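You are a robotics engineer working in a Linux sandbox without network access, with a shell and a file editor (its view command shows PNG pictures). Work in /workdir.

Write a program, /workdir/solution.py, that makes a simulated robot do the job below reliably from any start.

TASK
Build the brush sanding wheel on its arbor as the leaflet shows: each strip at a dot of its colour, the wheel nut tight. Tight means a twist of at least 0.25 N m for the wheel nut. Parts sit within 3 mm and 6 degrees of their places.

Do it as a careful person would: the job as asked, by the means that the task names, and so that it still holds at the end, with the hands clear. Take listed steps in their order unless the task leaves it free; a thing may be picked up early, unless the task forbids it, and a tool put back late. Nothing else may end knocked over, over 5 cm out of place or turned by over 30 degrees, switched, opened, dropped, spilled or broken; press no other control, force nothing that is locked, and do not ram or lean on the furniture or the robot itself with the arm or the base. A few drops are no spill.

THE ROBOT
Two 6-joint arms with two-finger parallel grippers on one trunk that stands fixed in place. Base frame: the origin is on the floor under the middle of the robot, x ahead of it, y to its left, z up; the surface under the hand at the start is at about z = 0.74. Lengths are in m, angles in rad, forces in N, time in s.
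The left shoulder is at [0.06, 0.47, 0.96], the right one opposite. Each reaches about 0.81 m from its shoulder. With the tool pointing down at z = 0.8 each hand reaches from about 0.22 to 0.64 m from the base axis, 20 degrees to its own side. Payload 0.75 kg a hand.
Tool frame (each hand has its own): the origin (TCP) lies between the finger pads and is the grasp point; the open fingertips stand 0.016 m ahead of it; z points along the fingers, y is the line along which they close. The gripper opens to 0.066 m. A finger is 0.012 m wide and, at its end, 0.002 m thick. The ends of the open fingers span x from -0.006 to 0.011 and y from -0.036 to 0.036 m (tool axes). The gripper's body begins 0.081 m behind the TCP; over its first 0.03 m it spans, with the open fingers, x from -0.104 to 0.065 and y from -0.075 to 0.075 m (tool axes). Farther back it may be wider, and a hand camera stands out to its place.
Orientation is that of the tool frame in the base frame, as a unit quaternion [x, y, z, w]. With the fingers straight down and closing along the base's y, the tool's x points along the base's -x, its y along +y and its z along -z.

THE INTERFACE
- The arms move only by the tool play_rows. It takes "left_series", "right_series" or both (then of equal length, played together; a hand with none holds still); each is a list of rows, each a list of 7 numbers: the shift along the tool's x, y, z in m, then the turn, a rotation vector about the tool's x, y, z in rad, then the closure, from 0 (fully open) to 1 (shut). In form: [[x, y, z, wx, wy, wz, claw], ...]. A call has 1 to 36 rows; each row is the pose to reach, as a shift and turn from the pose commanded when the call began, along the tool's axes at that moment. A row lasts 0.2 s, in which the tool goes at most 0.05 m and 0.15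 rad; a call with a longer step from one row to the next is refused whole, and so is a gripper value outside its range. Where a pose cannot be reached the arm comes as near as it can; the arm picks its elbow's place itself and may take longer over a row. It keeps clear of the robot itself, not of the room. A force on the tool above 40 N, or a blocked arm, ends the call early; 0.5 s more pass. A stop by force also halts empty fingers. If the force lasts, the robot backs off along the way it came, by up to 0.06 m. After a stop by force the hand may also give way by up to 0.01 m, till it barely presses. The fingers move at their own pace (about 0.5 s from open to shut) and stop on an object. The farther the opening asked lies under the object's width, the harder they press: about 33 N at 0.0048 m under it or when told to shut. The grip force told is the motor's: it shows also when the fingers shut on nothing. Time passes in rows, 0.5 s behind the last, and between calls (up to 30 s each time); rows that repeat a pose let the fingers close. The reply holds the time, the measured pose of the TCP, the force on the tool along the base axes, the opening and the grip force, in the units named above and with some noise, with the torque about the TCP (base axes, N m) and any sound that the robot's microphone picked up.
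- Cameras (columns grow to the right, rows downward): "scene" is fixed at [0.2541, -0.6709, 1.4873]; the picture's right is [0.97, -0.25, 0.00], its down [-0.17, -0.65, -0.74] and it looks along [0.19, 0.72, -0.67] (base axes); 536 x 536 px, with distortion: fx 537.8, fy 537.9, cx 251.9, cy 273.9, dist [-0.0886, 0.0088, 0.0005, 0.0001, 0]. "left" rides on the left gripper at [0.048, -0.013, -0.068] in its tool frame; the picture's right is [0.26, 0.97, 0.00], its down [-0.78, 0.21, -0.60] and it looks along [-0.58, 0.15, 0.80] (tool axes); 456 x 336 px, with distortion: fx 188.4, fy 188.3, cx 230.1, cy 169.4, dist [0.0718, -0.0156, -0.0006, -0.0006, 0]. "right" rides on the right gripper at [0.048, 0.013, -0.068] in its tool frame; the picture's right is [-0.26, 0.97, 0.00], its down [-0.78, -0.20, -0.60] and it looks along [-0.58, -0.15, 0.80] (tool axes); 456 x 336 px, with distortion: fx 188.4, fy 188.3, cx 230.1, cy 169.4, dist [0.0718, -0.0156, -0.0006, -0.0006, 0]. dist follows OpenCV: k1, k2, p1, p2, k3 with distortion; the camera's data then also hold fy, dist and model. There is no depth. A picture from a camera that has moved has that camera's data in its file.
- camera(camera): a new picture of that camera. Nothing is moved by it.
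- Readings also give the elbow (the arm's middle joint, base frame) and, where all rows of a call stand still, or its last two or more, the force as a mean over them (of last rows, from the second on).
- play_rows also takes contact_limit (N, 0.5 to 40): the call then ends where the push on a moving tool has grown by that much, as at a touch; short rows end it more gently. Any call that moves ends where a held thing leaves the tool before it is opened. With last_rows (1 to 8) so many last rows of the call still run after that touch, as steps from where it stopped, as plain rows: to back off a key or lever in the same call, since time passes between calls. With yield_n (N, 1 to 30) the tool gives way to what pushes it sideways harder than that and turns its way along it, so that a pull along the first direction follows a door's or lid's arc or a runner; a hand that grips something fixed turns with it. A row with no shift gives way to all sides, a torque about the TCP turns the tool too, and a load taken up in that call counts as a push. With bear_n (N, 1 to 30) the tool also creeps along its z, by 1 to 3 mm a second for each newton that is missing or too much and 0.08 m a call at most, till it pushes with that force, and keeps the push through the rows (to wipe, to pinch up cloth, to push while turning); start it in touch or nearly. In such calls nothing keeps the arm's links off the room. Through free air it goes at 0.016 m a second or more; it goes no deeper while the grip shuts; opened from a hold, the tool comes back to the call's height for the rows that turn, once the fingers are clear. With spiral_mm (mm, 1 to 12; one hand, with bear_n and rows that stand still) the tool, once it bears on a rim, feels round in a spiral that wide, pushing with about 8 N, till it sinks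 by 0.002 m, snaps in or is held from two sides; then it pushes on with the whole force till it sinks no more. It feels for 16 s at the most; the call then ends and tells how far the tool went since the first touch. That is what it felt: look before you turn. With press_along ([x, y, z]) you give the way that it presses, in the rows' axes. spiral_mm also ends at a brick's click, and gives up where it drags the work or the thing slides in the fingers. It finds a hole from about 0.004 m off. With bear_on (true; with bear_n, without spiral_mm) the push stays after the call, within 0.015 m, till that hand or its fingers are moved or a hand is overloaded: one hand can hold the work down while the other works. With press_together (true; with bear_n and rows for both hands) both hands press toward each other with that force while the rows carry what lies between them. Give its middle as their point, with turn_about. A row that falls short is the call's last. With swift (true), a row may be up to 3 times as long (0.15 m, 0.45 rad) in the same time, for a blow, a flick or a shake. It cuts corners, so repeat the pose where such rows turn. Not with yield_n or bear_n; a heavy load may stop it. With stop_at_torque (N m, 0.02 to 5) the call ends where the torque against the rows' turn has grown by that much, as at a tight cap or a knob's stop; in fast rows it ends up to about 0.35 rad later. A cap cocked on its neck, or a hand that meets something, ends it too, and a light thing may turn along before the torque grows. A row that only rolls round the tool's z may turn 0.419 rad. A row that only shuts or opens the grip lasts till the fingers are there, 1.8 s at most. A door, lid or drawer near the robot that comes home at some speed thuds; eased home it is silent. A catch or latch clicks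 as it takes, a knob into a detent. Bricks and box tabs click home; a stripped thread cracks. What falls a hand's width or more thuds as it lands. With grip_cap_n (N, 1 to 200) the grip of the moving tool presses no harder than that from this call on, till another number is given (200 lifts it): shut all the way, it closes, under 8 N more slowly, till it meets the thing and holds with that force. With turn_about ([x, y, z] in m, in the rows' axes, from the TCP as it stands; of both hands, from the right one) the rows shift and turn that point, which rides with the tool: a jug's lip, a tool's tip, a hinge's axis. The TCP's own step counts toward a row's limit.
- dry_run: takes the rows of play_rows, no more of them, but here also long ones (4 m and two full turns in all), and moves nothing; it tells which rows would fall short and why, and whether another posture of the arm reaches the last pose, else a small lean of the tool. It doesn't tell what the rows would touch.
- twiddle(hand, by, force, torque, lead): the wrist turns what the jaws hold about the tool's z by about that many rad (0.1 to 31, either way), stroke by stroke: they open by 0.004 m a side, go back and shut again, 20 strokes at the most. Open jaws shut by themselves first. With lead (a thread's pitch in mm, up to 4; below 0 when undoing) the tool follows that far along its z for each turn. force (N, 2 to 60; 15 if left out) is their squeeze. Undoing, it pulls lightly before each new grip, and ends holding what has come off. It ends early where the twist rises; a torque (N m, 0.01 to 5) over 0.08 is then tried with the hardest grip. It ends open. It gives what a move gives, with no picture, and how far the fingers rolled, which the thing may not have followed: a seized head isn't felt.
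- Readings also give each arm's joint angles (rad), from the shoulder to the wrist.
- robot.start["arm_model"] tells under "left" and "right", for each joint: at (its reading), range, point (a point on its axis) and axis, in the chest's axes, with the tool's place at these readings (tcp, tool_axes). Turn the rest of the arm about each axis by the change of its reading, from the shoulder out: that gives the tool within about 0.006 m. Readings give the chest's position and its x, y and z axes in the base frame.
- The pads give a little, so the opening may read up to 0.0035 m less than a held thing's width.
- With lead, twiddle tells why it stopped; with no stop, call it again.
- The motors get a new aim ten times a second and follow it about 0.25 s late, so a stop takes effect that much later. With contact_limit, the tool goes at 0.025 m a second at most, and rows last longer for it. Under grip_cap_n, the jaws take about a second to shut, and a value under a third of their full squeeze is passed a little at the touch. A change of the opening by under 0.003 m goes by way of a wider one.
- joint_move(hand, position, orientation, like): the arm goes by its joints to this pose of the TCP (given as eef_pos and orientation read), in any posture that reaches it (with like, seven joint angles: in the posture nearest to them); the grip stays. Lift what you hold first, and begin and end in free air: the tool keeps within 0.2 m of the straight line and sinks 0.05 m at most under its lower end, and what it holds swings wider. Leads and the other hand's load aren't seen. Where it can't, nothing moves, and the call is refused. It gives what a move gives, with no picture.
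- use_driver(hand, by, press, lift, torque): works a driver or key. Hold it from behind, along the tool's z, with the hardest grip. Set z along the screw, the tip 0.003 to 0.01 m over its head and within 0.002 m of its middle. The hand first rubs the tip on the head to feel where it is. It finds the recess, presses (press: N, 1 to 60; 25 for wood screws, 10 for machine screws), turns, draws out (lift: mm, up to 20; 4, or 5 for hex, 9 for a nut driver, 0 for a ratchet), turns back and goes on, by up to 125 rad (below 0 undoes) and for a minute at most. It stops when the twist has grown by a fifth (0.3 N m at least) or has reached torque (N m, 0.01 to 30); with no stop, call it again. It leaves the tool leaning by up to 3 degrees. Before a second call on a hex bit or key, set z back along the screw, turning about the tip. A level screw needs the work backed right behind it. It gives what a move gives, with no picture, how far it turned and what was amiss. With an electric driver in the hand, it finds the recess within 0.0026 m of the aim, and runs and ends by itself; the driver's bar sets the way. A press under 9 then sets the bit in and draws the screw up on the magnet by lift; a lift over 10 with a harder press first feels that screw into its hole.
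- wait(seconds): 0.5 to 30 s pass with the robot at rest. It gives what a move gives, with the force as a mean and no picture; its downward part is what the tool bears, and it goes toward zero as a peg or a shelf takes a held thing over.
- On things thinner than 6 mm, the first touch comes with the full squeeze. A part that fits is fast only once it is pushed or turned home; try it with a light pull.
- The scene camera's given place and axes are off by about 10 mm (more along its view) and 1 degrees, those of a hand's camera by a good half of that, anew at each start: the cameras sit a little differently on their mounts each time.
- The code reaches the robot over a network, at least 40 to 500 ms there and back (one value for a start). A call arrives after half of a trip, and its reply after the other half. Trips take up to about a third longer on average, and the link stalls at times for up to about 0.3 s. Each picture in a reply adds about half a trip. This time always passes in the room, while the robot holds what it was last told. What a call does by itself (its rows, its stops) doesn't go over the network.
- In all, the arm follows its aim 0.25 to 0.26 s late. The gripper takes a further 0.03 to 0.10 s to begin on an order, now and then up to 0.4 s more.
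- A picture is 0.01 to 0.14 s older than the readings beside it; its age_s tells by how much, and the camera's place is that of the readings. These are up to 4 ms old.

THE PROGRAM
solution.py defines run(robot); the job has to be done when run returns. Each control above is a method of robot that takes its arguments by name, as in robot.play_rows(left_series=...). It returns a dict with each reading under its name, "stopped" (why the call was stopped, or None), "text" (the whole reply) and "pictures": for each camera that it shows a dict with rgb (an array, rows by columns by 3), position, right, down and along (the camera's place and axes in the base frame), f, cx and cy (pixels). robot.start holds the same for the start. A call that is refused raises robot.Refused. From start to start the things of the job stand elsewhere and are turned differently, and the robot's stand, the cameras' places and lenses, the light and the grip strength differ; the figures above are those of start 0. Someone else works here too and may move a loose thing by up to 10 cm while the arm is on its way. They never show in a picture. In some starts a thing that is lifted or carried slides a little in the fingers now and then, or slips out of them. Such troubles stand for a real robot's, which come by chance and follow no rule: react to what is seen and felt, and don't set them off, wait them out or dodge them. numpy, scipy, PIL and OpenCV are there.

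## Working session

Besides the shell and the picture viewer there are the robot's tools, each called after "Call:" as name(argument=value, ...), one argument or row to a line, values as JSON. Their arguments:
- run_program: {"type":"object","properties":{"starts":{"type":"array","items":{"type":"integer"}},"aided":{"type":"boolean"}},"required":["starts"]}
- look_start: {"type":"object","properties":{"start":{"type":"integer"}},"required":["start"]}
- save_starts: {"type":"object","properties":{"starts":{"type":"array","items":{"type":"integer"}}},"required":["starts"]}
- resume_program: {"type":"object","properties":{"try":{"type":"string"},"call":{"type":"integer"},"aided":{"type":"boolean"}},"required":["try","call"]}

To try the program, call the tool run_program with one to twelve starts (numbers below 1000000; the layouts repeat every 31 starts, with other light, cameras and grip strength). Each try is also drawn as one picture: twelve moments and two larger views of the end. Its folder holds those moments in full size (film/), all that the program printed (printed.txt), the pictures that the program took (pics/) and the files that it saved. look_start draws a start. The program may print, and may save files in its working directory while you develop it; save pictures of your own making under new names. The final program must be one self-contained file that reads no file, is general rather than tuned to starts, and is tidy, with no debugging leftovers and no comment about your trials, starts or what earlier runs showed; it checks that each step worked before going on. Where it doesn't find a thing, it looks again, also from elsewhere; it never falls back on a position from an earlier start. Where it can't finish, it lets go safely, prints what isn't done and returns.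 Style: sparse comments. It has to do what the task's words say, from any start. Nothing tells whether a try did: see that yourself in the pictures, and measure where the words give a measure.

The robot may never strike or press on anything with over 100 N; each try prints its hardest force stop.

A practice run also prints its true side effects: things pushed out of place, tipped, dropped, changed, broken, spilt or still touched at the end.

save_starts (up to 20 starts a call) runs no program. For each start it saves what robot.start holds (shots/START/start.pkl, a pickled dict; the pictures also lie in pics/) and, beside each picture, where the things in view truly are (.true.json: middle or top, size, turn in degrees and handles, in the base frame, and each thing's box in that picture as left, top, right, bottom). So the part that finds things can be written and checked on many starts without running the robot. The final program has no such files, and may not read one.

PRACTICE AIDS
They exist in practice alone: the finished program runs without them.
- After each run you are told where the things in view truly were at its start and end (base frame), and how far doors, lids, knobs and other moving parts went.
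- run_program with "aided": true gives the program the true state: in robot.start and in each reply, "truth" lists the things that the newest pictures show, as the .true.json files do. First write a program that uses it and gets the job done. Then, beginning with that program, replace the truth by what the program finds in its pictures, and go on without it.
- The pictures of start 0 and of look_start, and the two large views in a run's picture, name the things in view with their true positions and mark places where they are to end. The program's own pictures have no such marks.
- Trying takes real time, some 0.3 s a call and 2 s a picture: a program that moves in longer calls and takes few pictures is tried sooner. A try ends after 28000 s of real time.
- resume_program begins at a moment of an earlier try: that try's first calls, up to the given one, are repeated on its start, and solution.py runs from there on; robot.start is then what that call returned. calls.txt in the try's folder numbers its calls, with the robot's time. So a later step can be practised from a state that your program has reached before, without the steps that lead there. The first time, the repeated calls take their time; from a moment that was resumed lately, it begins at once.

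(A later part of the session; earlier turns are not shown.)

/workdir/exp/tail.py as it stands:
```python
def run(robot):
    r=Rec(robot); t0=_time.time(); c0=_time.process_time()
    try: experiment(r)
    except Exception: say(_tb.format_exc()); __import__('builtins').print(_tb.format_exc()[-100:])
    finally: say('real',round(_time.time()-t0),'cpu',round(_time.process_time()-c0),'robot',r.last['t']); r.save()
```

```bash
cd /workdir && wc -l src/*.py && ls runs | tail -15 && cat build.py && ls exp
```

```text
  120 src/a_geom.py
  232 src/b_edges.py
  276 src/c_models.py
  238 src/d_arm.py
  305 src/e_find.py
  143 src/f_cell.py
  272 src/g_handle.py
  325 src/h_job.py
    9 src/i_run.py
 1920 total
019_start7
019_start8
019_start9
020_start14
020_start18
020_start19
020_start20
020_start21
020_start22
020_start24
020_start25
020_start26
020_start27
020_start28
020_start29
import sys,glob
s='\n\n'.join(open(f).read().strip()+'\n' for f in sorted(glob.glob('/workdir/src/*.py')))
if len(sys.argv)>1:
    s+='\n\n'+open('/workdir/exp/rec.py').read()+'\n\n'+open(f'/workdir/exp/{sys.argv[1]}.py').read()+'\n\n'+open('/workdir/exp/tail.py').read()
open('/workdir/solution.py','w').write(s)
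e1.py
e2.py
e3.py
e4.py
e5.py
e6.py
e7.py
e8.py
full.py
rec.py
tail.py
```

```bash
cd /workdir && cat src/a_geom.py src/b_edges.py src/c_models.py
```

```text
"""Builds the brush sanding wheel: collar, flange, hub, coarse strips, fine strips, flange, nut."""
import contextlib
import itertools

import cv2
import numpy as np
from scipy.optimize import least_squares, linear_sum_assignment
from scipy.spatial import ConvexHull
from scipy.spatial.transform import Rotation

MM = 0.001
DEG = np.pi / 180
TABLE = 0.74
UP = np.array([0.0, 0.0, 1.0])
cv2.setNumThreads(1)


class Failed(Exception):
    """A step that cannot be finished."""


class Stopped(Failed):
    """A move that ended early."""


class Lost(Failed):
    """A thing that is not where it was taken to be."""


# ---------------------------------------------------------------- frames

def rot_x(a):
    c, s = np.cos(a), np.sin(a)
    return np.array([[1.0, 0, 0], [0, c, -s], [0, s, c]])


def rot_y(a):
    c, s = np.cos(a), np.sin(a)
    return np.array([[c, 0, s], [0, 1.0, 0], [-s, 0, c]])


def rot_z(a):
    c, s = np.cos(a), np.sin(a)
    return np.array([[c, -s, 0], [s, c, 0], [0, 0, 1.0]])


def pose(R=None, p=(0, 0, 0)):
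    T = np.eye(4)
    if R is not None:
        T[:3, :3] = R
    T[:3, 3] = p
    return T


def shift(x=0.0, y=0.0, z=0.0):
    return pose(None, (x, y, z))


def turn(a):
    return pose(rot_z(a))


def inv(T):
    return pose(T[:3, :3].T, -T[:3, :3].T @ T[:3, 3])


def apply(T, P):
    return np.asarray(P) @ T[:3, :3].T + T[:3, 3]


def to_pose(v):
    return pose(cv2.Rodrigues(np.array(v[3:6], float))[0], v[:3])


def to_vec(T):
    return np.r_[T[:3, 3], Rotation.from_matrix(T[:3, :3]).as_rotvec()]


def gap(A, B):
    v = to_vec(inv(A) @ B)
    return np.linalg.norm(v[:3]), np.linalg.norm(v[3:])


def blend(A, B, t):
    return A @ to_pose(to_vec(inv(A) @ B) * t)


def wrap(a, period=2 * np.pi):
    return (a + period / 2) % period - period / 2


def unit(v):
    return v / np.maximum(np.linalg.norm(v, axis=-1, keepdims=True), 1e-12)


def heading(a):
    return np.array([np.cos(a), np.sin(a), 0.0])


def yaw_of(T):
    return np.arctan2(T[1, 0] - T[0, 1], T[0, 0] + T[1, 1])


def bearing_of(v):
    return np.arctan2(v[1], v[0])


def tilt_of(T):
    return np.arccos(np.clip(T[2, 2], -1, 1))


def leaning(toward, lean, roll=0.0):
    """Tool axes with the wrist leaning to the given bearing; at roll 0 the camera is on the low side."""
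    return rot_z(toward + np.pi) @ rot_y(np.pi - lean) @ rot_z(roll)


def righting(up):
    """The least rotation that makes this direction point up."""
    axis = np.cross(up, UP)
    return to_pose(np.r_[0, 0, 0, unit(axis) * np.arctan2(np.linalg.norm(axis), up[2])])
# ---------------------------------------------------------------- pictures and edge fitting

class View:
    """An undistorted picture with its gradients."""

    def __init__(self, picture):
        self.f = np.array([picture["f"], picture.get("fy", picture["f"])], float)
        self.c = np.array([picture["cx"], picture["cy"]], float)
        K = np.array([[self.f[0], 0, self.c[0]], [0, self.f[1], self.c[1]], [0, 0, 1]])
        raw = np.asarray(picture["rgb"], np.float32)
        h, w = raw.shape[:2]
        dist = np.array(picture.get("dist", np.zeros(5)), float)
        mx, my = cv2.initUndistortRectifyMap(K, dist, None, K, (w, h), cv2.CV_32FC1)
        rgb = cv2.remap(raw, mx, my, cv2.INTER_CUBIC, borderMode=cv2.BORDER_REPLICATE).clip(0, 255)
        self.valid = ((mx > 2) & (mx < w - 3) & (my > 2) & (my < h - 3)).astype(np.float32)
        self.soft = cv2.GaussianBlur(rgb, (0, 0), 0.6)
        self.gx = cv2.Scharr(self.soft, -1, 1, 0, scale=1 / 32)
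        self.gy = cv2.Scharr(self.soft, -1, 0, 1, scale=1 / 32)
        few = self.soft[::4, ::4].reshape(-1, 3)
        self.white = few[np.argsort(few.sum(1))[len(few) * 6 // 10:len(few) * 9 // 10]].mean(0) + 1
        axes = np.array([picture["right"], picture["down"], picture["along"]], float).T
        self.given = pose(Rotation.from_matrix(axes).as_matrix(), picture["position"])
        self.T = self.given
        self.blockers = []

    def project(self, P):
        return P[..., :2] / np.maximum(P[..., 2:], 1e-3) * self.f + self.c

    def pixel(self, P):
        return self.project(apply(inv(self.T), P))

    def on_plane(self, uv, z):
        n = (np.asarray(uv, float) - self.c) / self.f
        d = np.concatenate([n, np.ones_like(n[..., :1])], -1) @ self.T[:3, :3].T
        return self.T[:3, 3] + d * ((z - self.T[2, 3]) / np.minimum(d[..., 2:], -1e-6))

    @staticmethod
    def sample(image, uv):
        uv = np.asarray(uv, np.float32)
        if uv.size == 0:
            return np.zeros(uv.shape[:-1] + image.shape[2:], np.float32)
        grid = uv if uv.ndim == 3 else uv[None]
        out = cv2.remap(image, grid[..., 0], grid[..., 1], cv2.INTER_LINEAR)
        return out if uv.ndim == 3 else out[0]

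    def sees(self, P):
        """Which points (camera frame) lie in the picture and behind no blocker."""
        ok = (P[:, 2] > 0.012) & (self.sample(self.valid, self.project(P)) > 0.99)
        for T, solids in self.blockers:
            ok &= ~hidden(apply(inv(T), P), inv(T)[:3, 3], solids, 1.0 * MM)
        return ok

    def free(self):
        """Mask of the pixels that no blocker covers."""
        h, w = self.valid.shape
        v, u = np.mgrid[1:h:3, 1:w:3]
        rays = np.c_[(np.c_[u.ravel(), v.ravel()] - self.c) / self.f, np.ones(u.size)]
        mask = cv2.erode(self.sees(rays * 0.3).reshape(u.shape).astype(np.float32), np.ones((3, 3)))
        return cv2.resize(mask, (w, h), interpolation=cv2.INTER_NEAREST)


def hull(points):
    return np.unique(ConvexHull(points).equations.round(7), axis=0)


def hidden(P, eye, solids, margin=-0.25 * MM):
    out = np.zeros(len(P), bool)
    for planes in solids:
        at_point = P @ planes[:, :3].T + planes[:, 3] - margin
        slope = planes[:, :3] @ eye + planes[:, 3] - margin - at_point
        t = -at_point / np.where(np.abs(slope) < 1e-12, 1e-12, slope)
        enter = np.where(slope < 0, t, 0).max(1).clip(0, None)
        leave = np.where(slope >= 0, t, 1).min(1).clip(None, 1)
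        out |= enter < leave
    return out


def circle(r, n=48, start=0.0):
    a = start + np.arange(n) * 2 * np.pi / n
    return r * np.c_[np.cos(a), np.sin(a)]


def rectangle(x0, x1, y0, y1):
    return np.array([[x0, y0], [x1, y0], [x1, y1], [x0, y1]], float)


class Shape:
    """Points along a thing's edges, and convex solids that hide them. Built in mm, kept in m."""

    def __init__(self, spacing):
        self.spacing = spacing
        self.rows = np.zeros((0, 16))
        self.solids = []

    def edge(self, a, b, n1, n2, smooth=False, dark=0, weight=1.0, inner=False):
        """smooth: seen only as an outline. dark: darker than what lies behind it. inner: a mark on the second face."""
        a, b = np.array(a, float), np.array(b, float)
        length = np.linalg.norm(b - a)
        n = max(1, int(round(length / self.spacing - 0.01)))
        P = a + (b - a) * ((np.arange(n) + 0.5) / n)[:, None]
        rest = np.r_[(b - a) / length, n1, n2, smooth, dark, weight, inner]
        self.rows = np.r_[self.rows, np.c_[P * MM, np.tile(rest, (n, 1))]]

    def solid(self, outline, z0, z1):
        self.solids.append(hull(np.r_[np.c_[outline, np.full(len(outline), z0)],
                                      np.c_[outline, np.full(len(outline), z1)]] * MM))

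    def prism(self, outline, z0, z1, parts="tbs", solid=True, **style):
        """Edges of an upright prism: t(op), b(ottom), s(ides). A clockwise outline is a hole."""
        ahead = np.roll(outline, -1, 0)
        side = unit(np.c_[(ahead - outline)[:, ::-1] * [1, -1], np.zeros(len(outline))])
        for i, (a, b) in enumerate(zip(outline, ahead)):
            if "t" in parts:
                self.edge([*a, z1], [*b, z1], side[i], UP, **style)
            if "b" in parts:
                self.edge([*a, z0], [*b, z0], side[i], -UP, **style)
            if "s" in parts:
                self.edge([*a, z0], [*a, z1], side[i - 1], side[i], smooth=side[i - 1] @ side[i] > 0.85, **style)
        if solid:
            self.solid(outline, z0, z1)
        return self

    def join(self, other, T=None):
        T = np.eye(4) if T is None else T
        rows = other.rows.copy()
        rows[:, :3] = apply(T, rows[:, :3])
        for k in (3, 6, 9):
            rows[:, k:k + 3] = rows[:, k:k + 3] @ T[:3, :3].T
        self.rows = np.r_[self.rows, rows]
        self.solids = self.solids + [planes @ inv(T) for planes in other.solids]
        return self

    def facing(self, T):
        """The edge points that face the camera with the thing at T (camera frame), and which lie on an outline."""
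        r = self.rows
        to_eye = unit(inv(T)[:3, 3] - r[:, :3])
        a, b = (to_eye * r[:, 6:9]).sum(1), (to_eye * r[:, 9:12]).sum(1)
        outline = a * b < 0
        return np.flatnonzero(np.select([r[:, 12] > 0, r[:, 15] > 0], [outline, b > 0.2], np.maximum(a, b) > 0)), outline

    def visible(self, view, T):
        """Index, pixel, outward normal and darkness of the edge points that are seen."""
        r, (k, outline) = self.rows, self.facing(T)
        k = k[view.sees(apply(T, r[k, :3]))]
        k = k[~hidden(r[k, :3], inv(T)[:3, 3], self.solids)]
        uv = view.project(apply(T, r[k, :3]))
        along = unit(view.project(apply(T, r[k, :3] + 1e-4 * r[k, 3:6])) - uv)
        normal = along[:, ::-1] * [1, -1]
        out = view.project(apply(T, r[k, :3] + 1e-4 * (r[k, 6:9] + r[k, 9:12]))) - uv
        normal *= np.where((out * normal).sum(1) < 0, -1, 1)[:, None]
        return k, uv, normal, r[k, 13] * outline[k]


def contrast(view, uv, normal, dark):
    """Edge strength across the normals at pixels uv (points by places by 2): raw, and relative to the brightness."""
    gx, gy = view.sample(view.gx, uv), view.sample(view.gy, uv)
    nx, ny = normal[:, 0, None, None].astype(np.float32), normal[:, 1, None, None].astype(np.float32)
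    across, along = gx * nx + gy * ny, gy * nx - gx * ny
    raw = np.sqrt((across ** 2).sum(2))
    clean = np.maximum(raw - np.sqrt((along ** 2).sum(2)), 0) * (across.sum(2) * dark[:, None] >= 0)
    return raw, clean / (view.sample(view.soft, uv).sum(2) / 3 + 40) * view.sample(view.valid, uv)


def match_edges(view, uv, normal, dark, reach):
    """Offset along each normal to the nearest clear edge, and how clear it is (0 to 1)."""
    s = np.arange(-reach - 0.5, reach + 0.51, 0.5)
    raw, clear = contrast(view, uv[:, None] + s[:, None] * normal[:, None], normal, dark)
    peak = (raw[:, 1:-1] >= raw[:, :-2]) & (raw[:, 1:-1] > raw[:, 2:])
    clear = np.clip((clear[:, 1:-1] - 0.012) / 0.1, 0, None) * peak
    j = (np.sqrt(np.minimum(clear, 2)) * np.exp(-(s[1:-1] / reach) ** 2)).argmax(1)
    i = np.arange(len(uv))
    a, b, c = raw[i, j], raw[i, j + 1], raw[i, j + 2]
    fine = np.clip(0.5 * (a - c) / np.minimum(a - 2 * b + c, -1e-6), -0.5, 0.5)
    return s[j + 1] + 0.5 * fine, np.minimum(clear[i, j], 1)


def pixel_jacobian(view, T, P, normal):
    C = apply(T, P)
    nf = normal * view.f / C[:, 2:]
    a = np.c_[nf, -(nf * C[:, :2]).sum(1) / C[:, 2]] @ T[:3, :3]
    return np.c_[a, np.cross(P, a)]


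class Fit:
    """A thing's pose in the camera frame, with its information matrix and the share of its edges found."""

    def __init__(self, T, info=None, score=0.0, count=0):
        self.T, self.info, self.score, self.count = T, info, score, count


def fit_edges(view, shape, T, prior, sigma, reaches):
    """Refines T. prior and sigma (6 numbers, thing's axes, or an information matrix) hold it."""
    sigma = np.asarray(sigma, float)
    held = sigma if sigma.ndim == 2 else np.diag(sigma ** -2)
    result = Fit(T, np.zeros((6, 6)))
    for reach in reaches:
        k, uv, normal, dark = shape.visible(view, T)
        if len(k) < 6:
            return result
        offset, clear = match_edges(view, uv, normal, dark, reach)
        P, goal = shape.rows[k, :3], (uv * normal).sum(1) + offset
        weight = clear * shape.rows[k, 14] / max(0.8, 0.4 * reach) ** 2
        limit = max(1.1, 1.1 * reach - 0.6)
        for _ in range(3):
            error = goal - (view.project(apply(T, P)) * normal).sum(1)
            w = weight * np.clip(1 - (error / limit) ** 2, 0, None) ** 2
            J = pixel_jacobian(view, T, P, normal)
            info = (J.T * w) @ J
            T = T @ to_pose(np.linalg.solve(info + held, J.T @ (w * error) + held @ to_vec(inv(T) @ prior)))
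        good = (np.abs(error) < 0.9) * np.minimum(3 * clear, 1)
        result = Fit(T, info, np.average(good, weights=shape.rows[k, 14]), len(k))
    return result


def slide(view, shape, T, radius, count, most=120):
    """The best few shifts of the thing across the line of sight within radius pixels, as poses."""
    k, uv, normal, dark = shape.visible(view, T)
    if len(k) < 10:
        return []
    pick = np.linspace(0, len(k) - 1, min(most, len(k))).astype(int)
    step = max(1.0, radius / 14)
    s = np.arange(-int(radius / step), int(radius / step) + 1) * step
    moves = np.array([(a, b) for a in s for b in s if np.hypot(a, b) <= radius + 1e-6])
    clear = contrast(view, uv[pick, None] + moves, normal[pick], dark[pick])[1]
    score = np.average(np.minimum(clear / 0.1, 1), axis=0, weights=shape.rows[k[pick], 14])
    score = score * (1 - 0.15 * (moves ** 2).sum(1) / max(radius, 1) ** 2)
    depth, best = apply(T, shape.rows[k, :3])[:, 2].mean(), []
    while len(best) < count and score.max() > 0:
        move = moves[score.argmax()]
        score[np.linalg.norm(moves - move, axis=1) < 4] = 0
        best.append(shift(*(move / view.f * depth)) @ T)
    return best
# ---------------------------------------------------------------- shapes

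def finger_shape(opening):
    """Outline of both fingers as the hand camera sees them; the frame is centred on the fingertips' width."""
    s = Shape(1.5)
    facing = np.array([50.0, 0, -50])
    for side in (-1, 1):
        m, o = np.array([1, side, 1]), np.array([0, side * opening / MM / 2, 0])
        for a, b, out, weight in (([4.1, -0.07, 16], [-4.1, -0.07, 16], [0, 0, 1], 3),
                                  ([-5.5, 0, 14], [-23.7, 5.1, -35], [-1, -1, 0], 1),
                                  ([5.2, 2.96, 14], [11.2, 15.78, -16], [1, 1, 0], 1)):
            s.edge(a * m + o, b * m + o, out * m + facing, out * m - facing, dark=1, weight=weight)
        blade = [[4.8, 0, 16], [-4.8, 0, 16], [4.8, 2.1, 16], [-4.8, 2.1, 16],
                 [-27.5, 6.1, -45], [24, 6.1, -45], [17, 28.2, -45], [-17, 28.2, -45]]
        root = [[x, y, z] for x in (-28, 27) for y, z in ((5, -30), (45, -30), (8, -70), (50, -70))]
        s.solids += [hull((np.array(part) * m + o) * MM) for part in (blade, root)]
    return s


def rounded_square(half, radius, n=5):
    return np.concatenate([circle(radius, 4 * n, k * np.pi / 2)[:n + 1] + circle((half - radius) * 2 ** 0.5, 4, np.pi / 4)[k]
                           for k in range(4)])


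def ring_shape(radius, bore, height, chamfer, dark=0):
    profile = np.array([(bore, 0), (radius - chamfer, 0), (radius, chamfer), (radius, height - chamfer),
                        (radius - chamfer, height), (bore, height), (bore, 0)])
    normals = unit(np.diff(profile, axis=0))[:, ::-1] * [1, -1]
    s = Shape(9)
    for i, (r, z) in enumerate(profile[1:-1]):
        n = 40 if r > bore else 20
        for a in np.arange(n) * 2 * np.pi / n:
            ends = [r / np.cos(np.pi / n) * heading(a + side * np.pi / n) + z * UP for side in (-1, 1)]
            s.edge(*ends, *(out * heading(a) + up * UP for out, up in normals[i:i + 2]), smooth=i < 3, dark=dark)
    s.spacing = 3
    s.solid(circle(radius - chamfer - 0.3, 24), 0.3, height - 0.3)
    return s.prism(circle(radius, 72), chamfer, height - chamfer, "s", solid=False, dark=dark)


PLATE_RIM, PLATE_TOP, HEX_TOP, STUD_TOP = 12.4 * MM, 14 * MM, 104.2 * MM, 124.2 * MM
SLOT_RADIUS, DOT_RADIUS, STRIP_HEIGHT = 22.1 * MM, 15.5 * MM, 60 * MM
NUT_TOP = 23.75 * MM


def star(radius):
    a = np.arange(40) * np.pi / 4
    return circle(1, 40) * (radius + 2.7 * np.cos(a) + 0.15 * np.cos(2 * a))[:, None]


def plate_shape():
    s = Shape(4).prism(rounded_square(60, 12.5), 0, PLATE_RIM / MM)
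    s.prism(circle(17 / 3 ** 0.5, 6), PLATE_TOP / MM, HEX_TOP / MM, "ts")
    return s.prism(circle(5, 16), HEX_TOP / MM, STUD_TOP / MM, "ts")


def hub_shape(mounted=False):
    """The x axis points to a corner of the bore, where a blue dot lies. Once mounted, only the top counts."""
    s = Shape(3)
    slot = np.array([[28.95, -1.72], [24.7, -1.72], [24.7, -3.3], [19.5, -3.3], [19.5, 3.3], [24.7, 3.3], [24.7, 1.72],
                     [28.95, 1.72], [28.47, 5.53], [27.42, 9.44]])
    turns = [rot_z(k * np.pi / 6)[:2, :2].T for k in range(12)]
    marks = [(circle(2.57, 8) + [DOT_RADIUS / MM, 0]) @ R for R in turns] + [np.concatenate([slot @ R for R in turns])]
    for outline in marks + ([] if mounted else [circle(11.3, 6)[::-1]]):
        s.prism(outline, 0, 60, "t", solid=False, inner=True)
    if mounted:
        return s.prism(circle(17 / 3 ** 0.5, 6), 60, 64.2, "").prism(circle(5, 12), 64.2, 84.2, "")
    s.spacing = 6
    for R, side in itertools.product(turns, (-1, 1)):
        foot = np.r_[[28.95, 1.72 * side] @ R, 0]
        s.edge(foot, foot + 60 * UP, np.r_[[0, -side] @ R, 0], unit(foot), inner=True, weight=0.5)
    s.spacing = 4
    return s.prism(circle(28.9, 36), 0, 60, weight=0.6)


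def nut_shape():
    """The black knob shows only by its outline; the brass bush stands out on top."""
    s = Shape(5).prism(star(20.95), 10.9, 23.2, "tb", solid=False, dark=1)
    s.spacing = 3.3
    s.prism(star(21.2), 11.9, 22.2, "s", solid=False, dark=1)
    s.rows[:, 12] = 1
    s.prism(circle(12.85, 24), 0.5, 10.9, "s", dark=1)
    s.solid(circle(18.2, 10, np.pi / 5), 11.2, 22.9)
    s.solid(circle(23.1, 5), 11.2, 22.9)
    s.spacing = 5
    s.prism(circle(12.85, 24), 0, 10.9, "b", solid=False, dark=1)
    return s.prism(circle(8.1, 20), 23.2, NUT_TOP / MM, "t", solid=False, weight=1.5)


def strip_shape():
    """Origin under the bead, x toward the brush; the cloth faces -y."""
    bead, neck, holder = rectangle(-2.2, 2.2, -2.85, 2.85), rectangle(2.2, 7.7, -1.4, 1.4), rectangle(7.7, 17, -3.55, 3.55)
    profile = np.array([bead[0], bead[1], neck[0], neck[1], *holder, neck[2], neck[3], bead[2], bead[3]])
    s = Shape(2).prism(profile, 3, 60, "ts", solid=False).prism(holder, 0, 60, "b")
    s.prism(rectangle(-1.3, 1.3, -1.95, 1.95), 0, 3, "b")
    s.solid(bead, 3, 60)
    s.solid(neck, 0, 60)
    s.spacing = 3
    return s.prism(np.array([[17, -3.15], [52.8, -3.15], [50.8, 2.85], [17, 2.85]]), 0.5, 59, weight=0.6)


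def leaflet_shape():
    s, corners = Shape(10), np.array([[0, -220, 1], [0, 220, 1], [139, 220, 246], [139, -220, 246]], float)
    face = unit(np.cross(corners[3] - corners[0], corners[1] - corners[0]))
    for a, b in zip(corners, np.roll(corners, -1, 0)):
        s.edge(a, b, face, unit(np.cross(face, b - a)))
    return s


PLATE, LEAFLET = plate_shape(), leaflet_shape()


# ---------------------------------------------------------------- kinds of parts

def is_red(c):
    return c[..., 0] > 1.45 * np.maximum(c[..., 1], c[..., 2]) + 0.02


def is_blue(c):
    return (c[..., 2] > 1.3 * c[..., 0] + 0.02) & (c[..., 2] > 1.1 * c[..., 1])


def is_wood(c):
    return (c[..., 0] > 1.3 * c[..., 2] + 0.02) & (c[..., 1] > 1.12 * c[..., 2]) & (c[..., 0] < 1.6 * c[..., 1])


def is_dark(c):
    return c.max(-1) < 0.5


def is_grey(c):
    return (c.min(-1) > 0.3) & (c.max(-1) < 1.25 * c.min(-1))


class Block:
    """An obstacle: a rounded rectangle in its frame's xy plane, filled between two heights."""

    def __init__(self, T, top, radius=0.0, half=(0.0, 0.0), bottom=0.0):
        self.T, self.top, self.radius, self.half, self.bottom = T, top, radius, np.array(half), bottom

    def at(self, T):
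        return Block(T @ self.T, self.top, self.radius, self.half, self.bottom)

    def distance(self, P):
        L = apply(inv(self.T), P)
        beside = np.abs(L[..., :2]) - self.half
        side = np.linalg.norm(np.maximum(beside, 0), axis=-1) + np.minimum(beside.max(-1), 0) - self.radius
        over = np.maximum(L[..., 2] - self.top, self.bottom - L[..., 2])
        return np.where((side > 0) & (over > 0), np.hypot(side, over), np.maximum(side, over))

    def surface(self):
        around = circle(1, 12, np.pi / 12)
        outline = np.r_[self.radius * around + np.sign(around) * self.half, [(0, 0)]]
        return apply(self.T, [(x, y, z) for x, y in outline for z in np.linspace(self.bottom, self.top, 3)])


class Grasp:
    """The tool's pose in a part's frame, the width pinched, how little the hold is liked, and how far to press down."""

    def __init__(self, tip, toward, lean, width, cost=0.0, press=0.0):
        self.T = pose(leaning(toward, lean), tip) @ shift(z=-TIP)
        self.width, self.opening, self.cost, self.press = width, min(width + 0.022, OPEN), cost, press


class Kind:
    """A sort of part: edges, bulk, symmetry, coloured spots (points in mm, normal, test), top outline and grasps."""

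    def __init__(self, name, shape, block, folds, spots, outline=None, grasps=()):
        self.name, self.shape, self.block, self.spots, self.outline, self.grasps = name, shape, block, spots, outline, grasps
        self.round = folds > 12
        self.turns = np.array([turn(2 * np.pi * k / folds) for k in range(folds)])
        self.points = block.surface()
        self.middle = apply(block.T, [0, 0, block.top / 2])
        self.rests = [shift(-self.middle[0])]

    def settled(self, T):
        """T turned about the thing's middle into the way of resting that it is near to, if any."""
        up = max((T[:3, :3] @ rest[2, :3] for rest in self.rests), key=lambda up: up[2])
        middle = apply(T, self.middle)
        return shift(*middle) @ righting(up) @ shift(*-middle) @ T if up[2] > 0.985 else T


def round_grasps(width, floor, beyond, liked, toward=0.0, aside=0.0):
    """Pinches across the axis: the fingertips' lowest corner is at the floor's height, and so far beyond the axis."""
    return [Grasp(rot_z(toward) @ [-beyond, aside, floor + 4.8 * MM * np.sin(lean)], toward, lean, width, abs(lean - liked))
            for lean in np.arange(10, 56, 5) * DEG]


def level(points, z):
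    return np.c_[points, np.full(len(points), z)]


class StripKind(Kind):
    """A brush strip, which stands on its foot or lies on either face."""

    def __init__(self, name, colour):
        faces = [(np.array([(x, y, z) for x in xs for z in range(8, 60, 11)], float), np.sign(y) * np.array([0, 1, 0]), test)
                 for xs, y, test in (((12, 25, 42), -3.6, colour), ((12,), 3.6, colour), ((28, 42), 3, is_wood))]
        top = level([(0, 0), (10, 0), (12, 0), (14, 0)], 60), UP, colour
        tips = level([(x, 0.5) for x in range(22, 47, 6)], 59), UP, is_wood
        back = np.array([(-2.2, 0, z) for z in range(8, 60, 11)]), np.array([-1, 0, 0]), colour
        super().__init__(name, strip_shape(), Block(shift(0.0252), STRIP_HEIGHT, half=(0.0274, 0.0036)), 1,
                         faces + [top, tips, back], grasps=self.standing_grasps())
        self.colour, self.lying_grasps = colour, self.flat_grasps()
        self.rests += [pose(rot_x(side * np.pi / 2), 0.0035 * UP) @ shift(*-self.middle) for side in (-1, 1)]

    @staticmethod
    def standing_grasps():
        """From end to end with the hand beside the strip, or across the holder with the hand over the bead or the brush."""
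        def grasp(x, toward, lean, width, cost):
            return Grasp(np.array([x, 0, 0.051]) + 0.009 * leaning(toward, lean)[:, 2], toward, lean, width, cost)

        leans = np.arange(10, 56, 5) * DEG
        return ([grasp(0.0252, side * np.pi / 2, lean, 0.0535, abs(lean - 0.5) + 3 * max(lean - 0.75, 0))
                 for side in (-1, 1) for lean in leans] +
                [grasp(0.012, toward, lean, 0.0063, cost + abs(lean - 0.5) + 4 * max(lean - 0.75, 0))
                 for toward, cost in ((np.pi, 2.6), (0, 3.5)) for lean in leans])

    @staticmethod
    def flat_grasps():
        """From end to end, with the fingertips down at the face that the strip lies on."""
        return [Grasp(np.array([0.0252, side * (4.8 * abs(np.cos(lean)) - 3.2) * MM, z]), side * np.pi / 2, lean, 0.0535,
                      1 + abs(lean - 1.1) + 30 * (0.044 - z), press=4 * MM)
                for side in (-1, 1) for lean in np.array([56, 63, 70, 80, 95, 110, 125, 140]) * DEG for z in (0.044, 0.02)]

    @staticmethod
    def skin():
        """Points on a strip about its middle, their normals times their areas, and which lie on bristles."""
        half, points, normals = np.array([27.4, 3.3, 30]) * MM, [], []
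        for axis, side in itertools.product(range(3), (-1, 1)):
            ticks = [[side] if k == axis else [0] if k == 1 else np.arange(-5, 6, 2) / 6 for k in range(3)]
            face = list(itertools.product(*ticks))
            points += face
            normals += [np.eye(3)[axis] * side * 4 * half.prod() / half[axis] / len(face)] * len(face)
        points, normals = np.array(points) * half, np.array(normals)
        return points, normals, (points[:, 0] > -0.008) & (normals[:, 1] >= 0)


OPEN, TIP = 0.066, 16 * MM
COLLAR = Kind("spacer collar", ring_shape(18, 11.15, 16, 0.5), Block(shift(), 0.016, 0.018), 36,
              [(level(circle(14.2, 12), 16), UP, is_grey)], [circle(17.8), circle(10.5)],
              round_grasps(0.036, 2.5 * MM, 7 * MM, 0.7))
FLANGE = Kind("flange", ring_shape(28.8, 11.2, 10, 0.7, 1), Block(shift(), 0.010, 0.029), 36,
              [(level(circle(r, 12), 10), UP, is_dark) for r in (16, 25)], [circle(28.7), circle(10.5)],
              round_grasps(0.058, 1.5 * MM, 6 * MM, 0.6))
HUB = Kind("hub", hub_shape(), Block(shift(), 0.060, 0.029), 6,
           [(level(circle(15.5, 6, start), 60), UP, test) for start, test in ((0, is_blue), (np.pi / 6, is_red))], None,
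           [g for k in range(4) for g in round_grasps(0.058, 32 * MM, 8 * MM, 0.5, k * 15 * DEG)])
WHEEL = Kind("wheel", hub_shape(True), HUB.block, 6, HUB.spots)
NUT = Kind("wheel nut", nut_shape(), Block(shift(), 0.024, 0.024), 5,
           [(level(circle(6.6, 10), NUT_TOP / MM), UP, is_wood)], [star(21.1)],
           [g for side in (-1, 1) for g in round_grasps(0.043, 8 * MM, 6 * MM, 0.7, (36 + 18 * side) * DEG, 2 * side * MM)])
COARSE, FINE = StripKind("coarse strip", is_red), StripKind("fine strip", is_blue)
RACK = Kind("rack", Shape(6).prism(rectangle(-127, 127, -40, 40), 0, 22.6), Block(shift(), 0.024, half=(0.13, 0.04)), 2,
            [(level([(x, y) for x in range(-120, 121, 20) for y in (-35, 35)], 23), UP, is_wood)])
POCKETS = [shift(0.04 * k - 0.101, 0.025, 0.008) @ turn(-np.pi / 2) for k in range(6)]


class Thing:
    """A part at pose T (None while unknown or in a hand); held is its pose in the tool's frame, goal where it is headed."""

    def __init__(self, kind, T=None):
        self.kind, self.T, self.held = kind, T, None
        self.last_place, self.rack, self.goal, self.fitted = None, None, None, False

    def lose(self):
        if self.T is not None:
            self.last_place, self.T = self.T[:3, 3], None

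    def block(self):
        return self.kind.block.at(self.T)

    def fallen(self):
        return self.kind in (COARSE, FINE) and tilt_of(self.T) > 0.3

    def grasps(self):
        return self.kind.grasps + self.kind.lying_grasps if self.T is not None and self.fallen() else self.kind.grasps
```

```bash
cd /workdir && cat src/d_arm.py src/f_cell.py
```

```text
# ---------------------------------------------------------------- arms

UPPER_ARM, FOREARM, HAND, ELBOW_BEND = 0.30585, 0.3, 0.1997, 0.1963
JOINT_LOW = np.array([-2.95, -1.7, ELBOW_BEND + 0.3, -2.6, 0.25, -2.95])
JOINT_HIGH = np.array([2.95, 1.15, 2.9, 2.6, 2.1, 2.95])
PADS = shift(0.0045, 0, 0.001)
BACK_OFF = np.array([5, 9, 10, 12, 12, 12]) * 1e-3


def hand_points(opening):
    """Points on the fingers and the gripper's body, and the room that each needs."""
    back = np.array([0, 6, 12, 19, 27, 36, 46, 58, 70, 84.0])
    faces = ((0.1 * back, np.minimum(4.8 + 0.37 * back, 28)),
             (np.minimum(2.1 + 0.43 * back, 42), np.minimum(4.8 + 0.2 * back, 28)))
    fingers = np.concatenate([np.c_[a * half, side * (opening / MM / 2 + y), 16 - back]
                              for y, half in faces for a in (-1, 0, 1) for side in (-1, 1)])
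    body = np.array([(x, y, z) for x in (-108, -85, -65, -45, -22, 0, 22, 42, 61) for y in np.linspace(-75, 75, 9)
                     for z in (-81, -125) if abs(y) < 40 or -70 < x < 50], float)
    return np.r_[fingers, body] * MM, np.r_[0.02 * (16 - fingers[:, 2]), np.full(len(body), 5.0)] * MM


class Arm:
    """One arm, steered in true tool poses: joint offsets and the camera's mount are measured, friction is fed forward."""

    def __init__(self, robot, side):
        self.robot, self.side = robot, side
        self.sign = -1 if side == "left" else 1
        self.shoulder = np.array([0.06, -0.47 * self.sign, 0.96])
        self.offsets = np.zeros(6)
        self.trim = np.zeros((3, 6))
        self.take(robot.start)
        self.command, self.closure, self.way = None, 0.0, np.zeros(6)
        view = View(robot.start["pictures"][side])
        self.lens, self.given_mount = (view.f, view.c), inv(view.given) @ self.read
        self.mount = self.given_mount @ PADS
        self.load, self.grasp = None, None

    def take(self, reply):
        side = self.side
        self.read = pose(Rotation.from_quat(reply[side + "_orientation"]).as_matrix(), reply[side + "_eef_pos"])
        self.angles = np.delete(np.array(reply[side + "_joint angles"], float), 2)
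        self.width = reply[side + "_gripper_width"]
        self.reply = reply

    def forward(self, q):
        a, b = q[1] + ELBOW_BEND, q[1] + q[2]
        base = rot_z(self.sign * q[0])
        wrist = self.shoulder + base @ [UPPER_ARM * np.sin(a) + FOREARM * np.sin(b), 0,
                                        UPPER_ARM * np.cos(a) + FOREARM * np.cos(b)]
        R = base @ rot_y(b) @ rot_z(self.sign * q[3]) @ rot_y(q[4]) @ rot_z(self.sign * q[5])
        return pose(R, wrist + HAND * R[:, 2]) @ PADS

    def inverse(self, T):
        """Joint angles for one pose or a stack of them; beyond reach the elbow comes out straight."""
        T = T @ inv(PADS)
        w = T[..., :3, 3] - HAND * T[..., :3, 2] - self.shoulder
        bend = np.arccos(np.clip(((w ** 2).sum(-1) - UPPER_ARM ** 2 - FOREARM ** 2) / (2 * UPPER_ARM * FOREARM), -1, 1))
        bearing = np.arctan2(w[..., 1], w[..., 0])
        a = np.arctan2(np.hypot(w[..., 0], w[..., 1]), w[..., 2]) - np.arctan2(FOREARM * np.sin(bend),
                                                                              UPPER_ARM + FOREARM * np.cos(bend))
        base = Rotation.from_euler("ZY", np.stack([bearing, a + bend], -1).reshape(-1, 2)).as_matrix()
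        M = base.reshape(T.shape[:-2] + (3, 3)).swapaxes(-1, -2) @ T[..., :3, :3]
        return np.stack([self.sign * bearing, a - ELBOW_BEND, bend + ELBOW_BEND,
                         self.sign * np.arctan2(M[..., 1, 2], M[..., 0, 2]), np.arccos(np.clip(M[..., 2, 2], -1, 1)),
                         self.sign * np.arctan2(M[..., 2, 1], -M[..., 2, 0])], -1)

    def slack(self, T):
        """How far the joints stay from their limits at these poses (rad)."""
        q = self.inverse(T)
        return np.minimum(q - JOINT_LOW, JOINT_HIGH - q).min(-1)

    @property
    def q(self):
        return self.inverse(self.read @ PADS) + self.offsets

    @property
    def T(self):
        return self.forward(self.q)

    def lag(self, q, way):
        """Where the joints come to rest beside their command after moving each way (-1, 0, 1)."""
        lever = np.linalg.norm((self.forward(q)[:3, 3] - self.shoulder)[:2]) / 0.57
        sag = np.array([0, 0.0195 * lever, 0.007, 0, 0.003, 0])
        friction = np.array([0.002, 0.0135 * lever, 0.007, 0.003, 0.003, 0.002])
        trim = np.where(way == 0, (self.trim[1] + self.trim[2]) / 2, self.trim[way.astype(int), np.arange(6)])
        return sag - friction * way + trim

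    def order(self, q, way):
        return self.forward(q - self.offsets - self.lag(q, way)) @ inv(PADS)

    def jump(self, q):
        """A joint move; afterwards the commanded pose is known again."""
        C = self.order(q, np.sign(q - self.q) * (np.abs(q - self.q) > 0.002))
        self.take(self.robot.joint_move(hand=self.side, position=C[:3, 3].tolist(),
                                        orientation=Rotation.from_matrix(C[:3, :3]).as_quat().tolist(),
                                        like=np.insert(q - self.offsets, 2, 0).tolist()))
        self.command = C

    def regain(self):
        """After a call that ended early, commands the pose at which the arm stands."""
        try:
            self.jump(self.q)
        except self.robot.Refused:
            self.command = self.read

    def play(self, orders, openings=None, **options):
        rows, last = [], self.command
        for C, closure in zip(orders, [1 - o / OPEN for o in openings] if openings else [self.closure] * len(orders)):
            far, angle = gap(last, C)
            n = int(max(far / 0.048, angle / 0.145)) + 1
            rows += [(blend(last, C, k / n), closure) for k in range(1, n + 1)]
            last = C
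        for i in range(0, len(rows), 36):
            series = [[*to_vec(inv(self.command) @ C).tolist(), float(c)] for C, c in rows[i:i + 36]]
            self.take(self.robot.play_rows(**{self.side + "_series": series}, **options))
            self.command, self.closure = rows[i:i + 36][-1]
            why = self.reply["stopped"] or next((v for k, v in self.reply.items() if "out of reach" in k), None)
            if why:
                self.regain()
            if self.load and (self.width < 0.4 * self.grasp.width or "left the tool" in (why or "")):
                raise Lost(f"the {self.release().kind.name} slipped out of the fingers")
            if why:
                raise Stopped(f"the {self.side} arm {why}")

    def release(self):
        thing, self.load = self.load, None
        thing.T = self.T @ thing.held
        return thing

    def orders(self, path):
        out, last, way = [], self.q, np.zeros(6)
        for q in path:
            moved = np.abs(q - last) > 0.0012
            way, last = np.where(moved, np.sign(q - last), way), np.where(moved, q, last)
            out.append(self.order(q, way))
        return out

    def follow(self, path, opening=None, **options):
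        self.play(self.orders(path), None if opening is None else [opening] * len(path), **options)

    def straight(self, A, B, step):
        far, angle = gap(A, B)
        n = int(max(far / step, angle / 0.11)) + 1
        return list(self.inverse(np.array([blend(A, B, k / n) for k in range(1, n + 1)])))

    def line(self, T, step=0.015):
        self.follow(self.straight(self.T, T, step))

    def run_in(self, T, start, rows):
        """Eases into T from start with every joint first backed off, so that friction holds each by a like amount."""
        path = self.inverse(np.array([blend(start, T, 1 - (1 - k / rows) ** 1.4) for k in range(rows + 1)]))
        self.way = way = np.where(path[-1] < path[0], -1.0, 1.0)
        self.play([self.order(path[0] - way * BACK_OFF, -way)] * 2 + [self.order(q, way) for q in path])

    def learn(self, T, gain):
        """Takes the miss of a run into T as a correction for the next runs."""
        where = self.way.astype(int), np.arange(6)
        self.trim[where] = np.clip(self.trim[where] + gain * np.clip(self.q - self.inverse(T), -0.012, 0.012), -0.025, 0.025)

    def near(self, T, start, rows=5):
        self.run_in(T, start, rows)
        self.learn(T, 0.2)

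    def reach(self, T, start, tolerance, tries, point=(0, 0, 0)):
        """Runs in till the point (tool frame) is where it lies at pose T, in height less exactly; returns the miss."""
        for _ in range(tries):
            self.run_in(T, start, 16)
            miss = np.linalg.norm((apply(self.T, point) - apply(T, point)) * [1, 1, 0.25])
            self.learn(T, 0.45)
            if miss < tolerance:
                break
        return miss

    def press_on(self, A, B, step=0.6 * MM):
        """Carries the last run on from pose A to pose B."""
        self.play([self.order(q, self.way) for q in self.straight(A, B, step)])

    def grip(self, *openings):
        self.play([self.command] * len(openings), [min(opening, OPEN) for opening in openings])
        return self.width

    def look(self):
        view = View(self.robot.camera(camera=self.side)["pictures"][self.side])
        view.arm, view.width = self, self.width
        view.q = self.inverse(view.given @ self.given_mount @ PADS)
        self.place(view)
        return view

    def place(self, view):
        view.tool = self.forward(view.q + self.offsets)
        view.T = view.tool @ inv(self.mount)
        view.blockers = [(self.mount, finger_shape(view.width).solids)]

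    def shows(self, points, T):
        """The share of the points that would lie well inside the picture, clear of fingers and load, with the tool at T."""
        P = apply(self.mount @ inv(T), np.atleast_2d(points))
        u, v = (P[:, :2] / np.maximum(P[:, 2:], 1e-3) * self.lens[0] + self.lens[1]).T
        ok = (0.04 < P[:, 2]) & (P[:, 2] < 0.2) & (25 < v) & (v < self.lens[1][1]) & (25 < u) & (u < 2 * self.lens[1][0] - 25)
        if self.load:
            F = inv(self.mount @ self.load.held)
            ok &= ~hidden(apply(F, P), F[:3, 3], self.load.kind.shape.solids, 2 * MM)
        return ok.mean()

    def aim(self, target, toward, lean, distance, above=0.35):
        """The tool pose that shows the target at this distance, so far above the picture's middle (rad)."""
        camera = inv(self.mount)
        ray = unit(rot_y(above) @ (camera[:3, 2] * [1, 0.6, 1]))
        R = leaning(toward, lean)
        return pose(R, np.asarray(target) - R @ (camera[:3, 3] + ray * distance))

    def fit_mount(self, views):
        prior, held = self.given_mount @ PADS, np.diag(np.array([0.006] * 3 + [0.008] * 3) ** -2)
        best = Fit(prior)
        for view in views:
            view.blockers, shape = [], finger_shape(view.width)
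            shape.solids = []
            if best.score > 0.9:
                continue

            def nearness(T):
                offset, clear = match_edges(view, *shape.visible(view, T)[1:], 8)
                return -(clear * np.exp(-(offset / 5) ** 2)).mean()

            starts = sorted((prior @ shift(*d) for d in itertools.product(np.arange(-15, 16, 5) * MM, repeat=3)), key=nearness)
            best = max([best] + [fit_edges(view, shape, T, prior, held, (12, 9, 6, 4, 3, 2, 1.5)) for T in starts[:6]],
                       key=lambda fit: fit.score)
        if best.score < 0.6:
            raise Failed(f"the {self.side} camera does not show its fingers")
        T = best.T
        for view in views:
            shape = finger_shape(view.width)
            shape.solids = []
            fit = fit_edges(view, shape, T, prior, held, (3, 2, 1.5, 1.5))
            if fit.score > 0.8:
                T, prior, held = fit.T, fit.T, held + fit.info / len(views)
        self.mount = T
        for view in views:
            self.place(view)
# ---------------------------------------------------------------- moving among things

def room(points, margins, poses, blocks):
    """For each pose, the least distance of the points from the table and the blocks."""
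    P = np.einsum("nij,kj->nki", poses[:, :3, :3], points) + poses[:, None, :3, 3]
    least = P[..., 2] - TABLE
    for block in blocks:
        near = block.distance(poses[:, :3, 3]) < 0.22
        if near.any():
            least[near] = np.minimum(least[near], block.distance(P[near]))
    return (least - margins).min(1)


def joint_path(waypoints):
    path = []
    for a, b in zip(waypoints, waypoints[1:]):
        n = int(np.linalg.norm((b - a) / [0.075, 0.075, 0.11, 0.13, 0.13, 0.14])) + 1
        if np.abs(b - a).max() > 1e-6:
            path += [a + (b - a) * k / n for k in range(1, n + 1)]
    return path


class Cell:
    """Both arms and what stands on the table."""

    def __init__(self, robot):
        self.robot = robot
        self.arms = [Arm(robot, "left"), Arm(robot, "right")]
        self.stand = Block(shift(), 0.91, half=(0.165, 1))
        self.leaflet = Block(shift(0.92, 0, TABLE), 0.29, half=(0.28, 1))
        self.unknown = [Block(shift(z=TABLE), 0.14, half=(2, 2))]
        self.plate, self.arbor, self.things, self.stack = None, [], [], PLATE_TOP
        self.working = None

    def blocks(self, *ignored):
        return ([self.stand, self.leaflet] + [block for block in self.unknown if block not in ignored] + self.arbor +
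                [thing.block() for thing in self.things if thing not in ignored and thing.T is not None])

    @staticmethod
    def rest_angles(arm):
        return arm.inverse(pose(leaning(np.pi, 0), (0.3, -0.52 * arm.sign, 1.0)))

    def begin(self):
        for arm in self.arms[::-1]:
            arm.jump(self.rest_angles(arm))

    def park(self):
        if self.working:
            self.travel(self.working, self.working.forward(self.rest_angles(self.working)))
            self.working = None

    def travel(self, arm, T, opening=None):
        """Takes the hand to T by its joints, over whatever is in the way."""
        if self.working is not arm:
            self.park()
            self.working = arm
        points, margins = hand_points(max(arm.width, opening or 0))
        if arm.load:
            carried = apply(arm.load.held, arm.load.kind.points)
            points, margins = np.r_[points, carried], np.r_[margins, np.zeros(len(carried))]
        a, b, blocks, best = arm.q, arm.inverse(T), self.blocks(arm.load), None
        for first, second in sorted(itertools.product((0, 0.06, 0.14, 0.25, 0.4), repeat=2), key=sum):
            path = joint_path([a, a - [0, first, 0, 0, 0, 0], b - [0, second, 0, 0, 0, 0], b]) or [b]
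            poses = np.array([arm.forward(q) for q in [a] + [q for p, r in zip([a] + path, path) for q in ((p + r) / 2, r)]])
            free = room(points, margins, poses, blocks)
            ends = [free[k] + 0.25 * np.linalg.norm(poses[:, :3, 3] - poses[k, :3, 3], axis=1) for k in (0, -1)]
            lack = (np.minimum(np.minimum(*ends) - 2 * MM, 0.025) - free).max()
            if best is None or lack < best[0] - 2 * MM:
                best = lack, path
            if lack <= 0:
                break
        arm.follow(best[1], opening)

    def viewpoint(self, target, distance, arms=None, bearing=None, slant=0.2):
        """An arm and a pose from which its camera sees the target, as nearly as can be from the bearing and slant."""
        options = []
        for arm in arms or self.arms:
            home = bearing_of(arm.shoulder - target)
            grid = list(itertools.product(home + np.arange(-80, 81, 16) * DEG, np.arange(-0.5, 1.15, 0.1)))
            poses = np.array([arm.aim(target, toward, lean, distance) for toward, lean in grid])
            towards, leans = np.array(grid).T
            free = room(*hand_points(OPEN), poses, self.blocks())
            cost = 2 * np.abs(leans + 0.28 - slant) + 0.5 * np.abs(wrap(towards - (home if bearing is None else bearing)))
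            cost += 0.3 * (arm is not self.working) + 1000 * np.maximum(0.03 - free, 0) + 1000 * (arm.slack(poses) < 0.04)
            options.append((cost.min(), arm.side, arm, poses[cost.argmin()]))
        cost, _, arm, T = min(options)
        return (arm, T) if cost < 12 else (None, None)

    def look_at(self, target, distance, arms=None, bearing=None, slant=0.2):
        for more in (0, 0.04, 0.08, 0.14, 0.2):
            arm, T = self.viewpoint(np.asarray(target, float), distance + more, arms, bearing, slant)
            if arm:
                self.travel(arm, T, None if arm.load else OPEN)
                return arm.look()
        raise Failed("no way to look at a place")

    def cover(self, view, *ignored):
        """Lets the known things hide what lies behind them in this view."""
        known = [(self.plate, PLATE)] + [(thing.T, thing.kind.shape) for thing in self.things
                                         if thing not in ignored and thing.T is not None]
        view.blockers[1:] = [(inv(view.T) @ T, shape.solids) for T, shape in known if gap(view.T, T)[0] < 0.45]
        return view

    def overview(self, distance=0.3, slant=0.2):
        spots = (0.33, 0.42), (0.52, 0.42), (0.68, 0.36), (0.6, 0.2), (0.52, 0.04), (0.42, 0.22), (0.33, 0.06)
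        return [self.look_at((x, 0.03 - y * arm.sign, TABLE), distance, [arm], np.pi, slant)
                for arm in self.arms for x, y in spots]

    def survey(self):
        """Looks over the table, finds the arbor's plate, and calibrates both arms on it."""
        views = self.overview()
        for arm in self.arms:
            arm.fit_mount([view for view in views if view.arm is arm])
        loose, outline = [0.03] * 3 + [0.08] * 3, [rounded_square(60, 12.5)]
        found = []
        for view in views:
            for _, x, y, yaw in outline_places(view, outline, TABLE + PLATE_RIM, (0.5, 0.03), (0.3, 0.4), 0.004, np.arange(-40, 45, 10) * DEG, 2):
                fit = refine(view, PLATE, shift(x, y, TABLE) @ turn(yaw), loose, 0.008, (0.96, 1, 1.04))[0]
                found.append((fit.score * min(fit.count, 250), view.T @ fit.T))
        self.plate = max(found, key=lambda f: f[0])[1]
        self.plate = shift(*self.plate[:2, 3], TABLE) @ turn(wrap(yaw_of(self.plate), np.pi / 2))
        self.unknown = [Block(shift(z=TABLE), 0.075, half=(2, 2)), Block(self.plate, STUD_TOP + 0.01, 0.03)]
        close = []
        for arm in self.arms[::-1]:
            home = bearing_of(arm.shoulder - self.plate[:3, 3])
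            for swing, slant in ((-1.1, 1.0), (-0.5, 0.5), (0.1, 1.0), (0.6, 0.5), (1.1, 1.0)):
                close.append(self.look_at(self.plate[:3, 3] + 0.03 * UP, 0.22, [arm], home + swing, slant))
        for radius, sigma in ((0.03, loose), (0.005, [0.01] * 3 + [0.02] * 3), (0.003, [0.01] * 3 + [0.02] * 3)):
            fits = [(view, refine(view, PLATE, self.plate, sigma, radius, (0.96, 1, 1.04))[0]) for view in close + views]
            self.sightings = [(view.arm, view.q, fit) for view, fit in fits if fit.score > 0.6 and fit.count > 150]
            self.plate, misses = calibrate(self.arms, self.sightings, self.plate)
            for view in close + views:
                view.arm.place(view)
        for arm in self.arms:
            if sum(a is arm and miss < 3 for (a, _, _), miss in zip(self.sightings, misses)) < 3:
                raise Failed(f"the {arm.side} camera does not find the arbor's plate")
        self.arbor = [Block(self.plate, PLATE_TOP, 0.012, (0.048, 0.048)), Block(self.plate, HEX_TOP, 0.01),
                      Block(self.plate, STUD_TOP, 0.006)]
        self.arbor += [Block(self.plate @ shift(x, y), PLATE_TOP + 0.008, 0.008) for x in (-0.045, 0.045) for y in (-0.045, 0.045)]
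        leaflet = find_leaflet(views, self.plate)
        if leaflet is not None:
            self.leaflet = Block(leaflet @ pose(rot_y(0.514)) @ shift(0.1), 0.29, half=(0.103, 0.23), bottom=-0.1)
        return close + views
```

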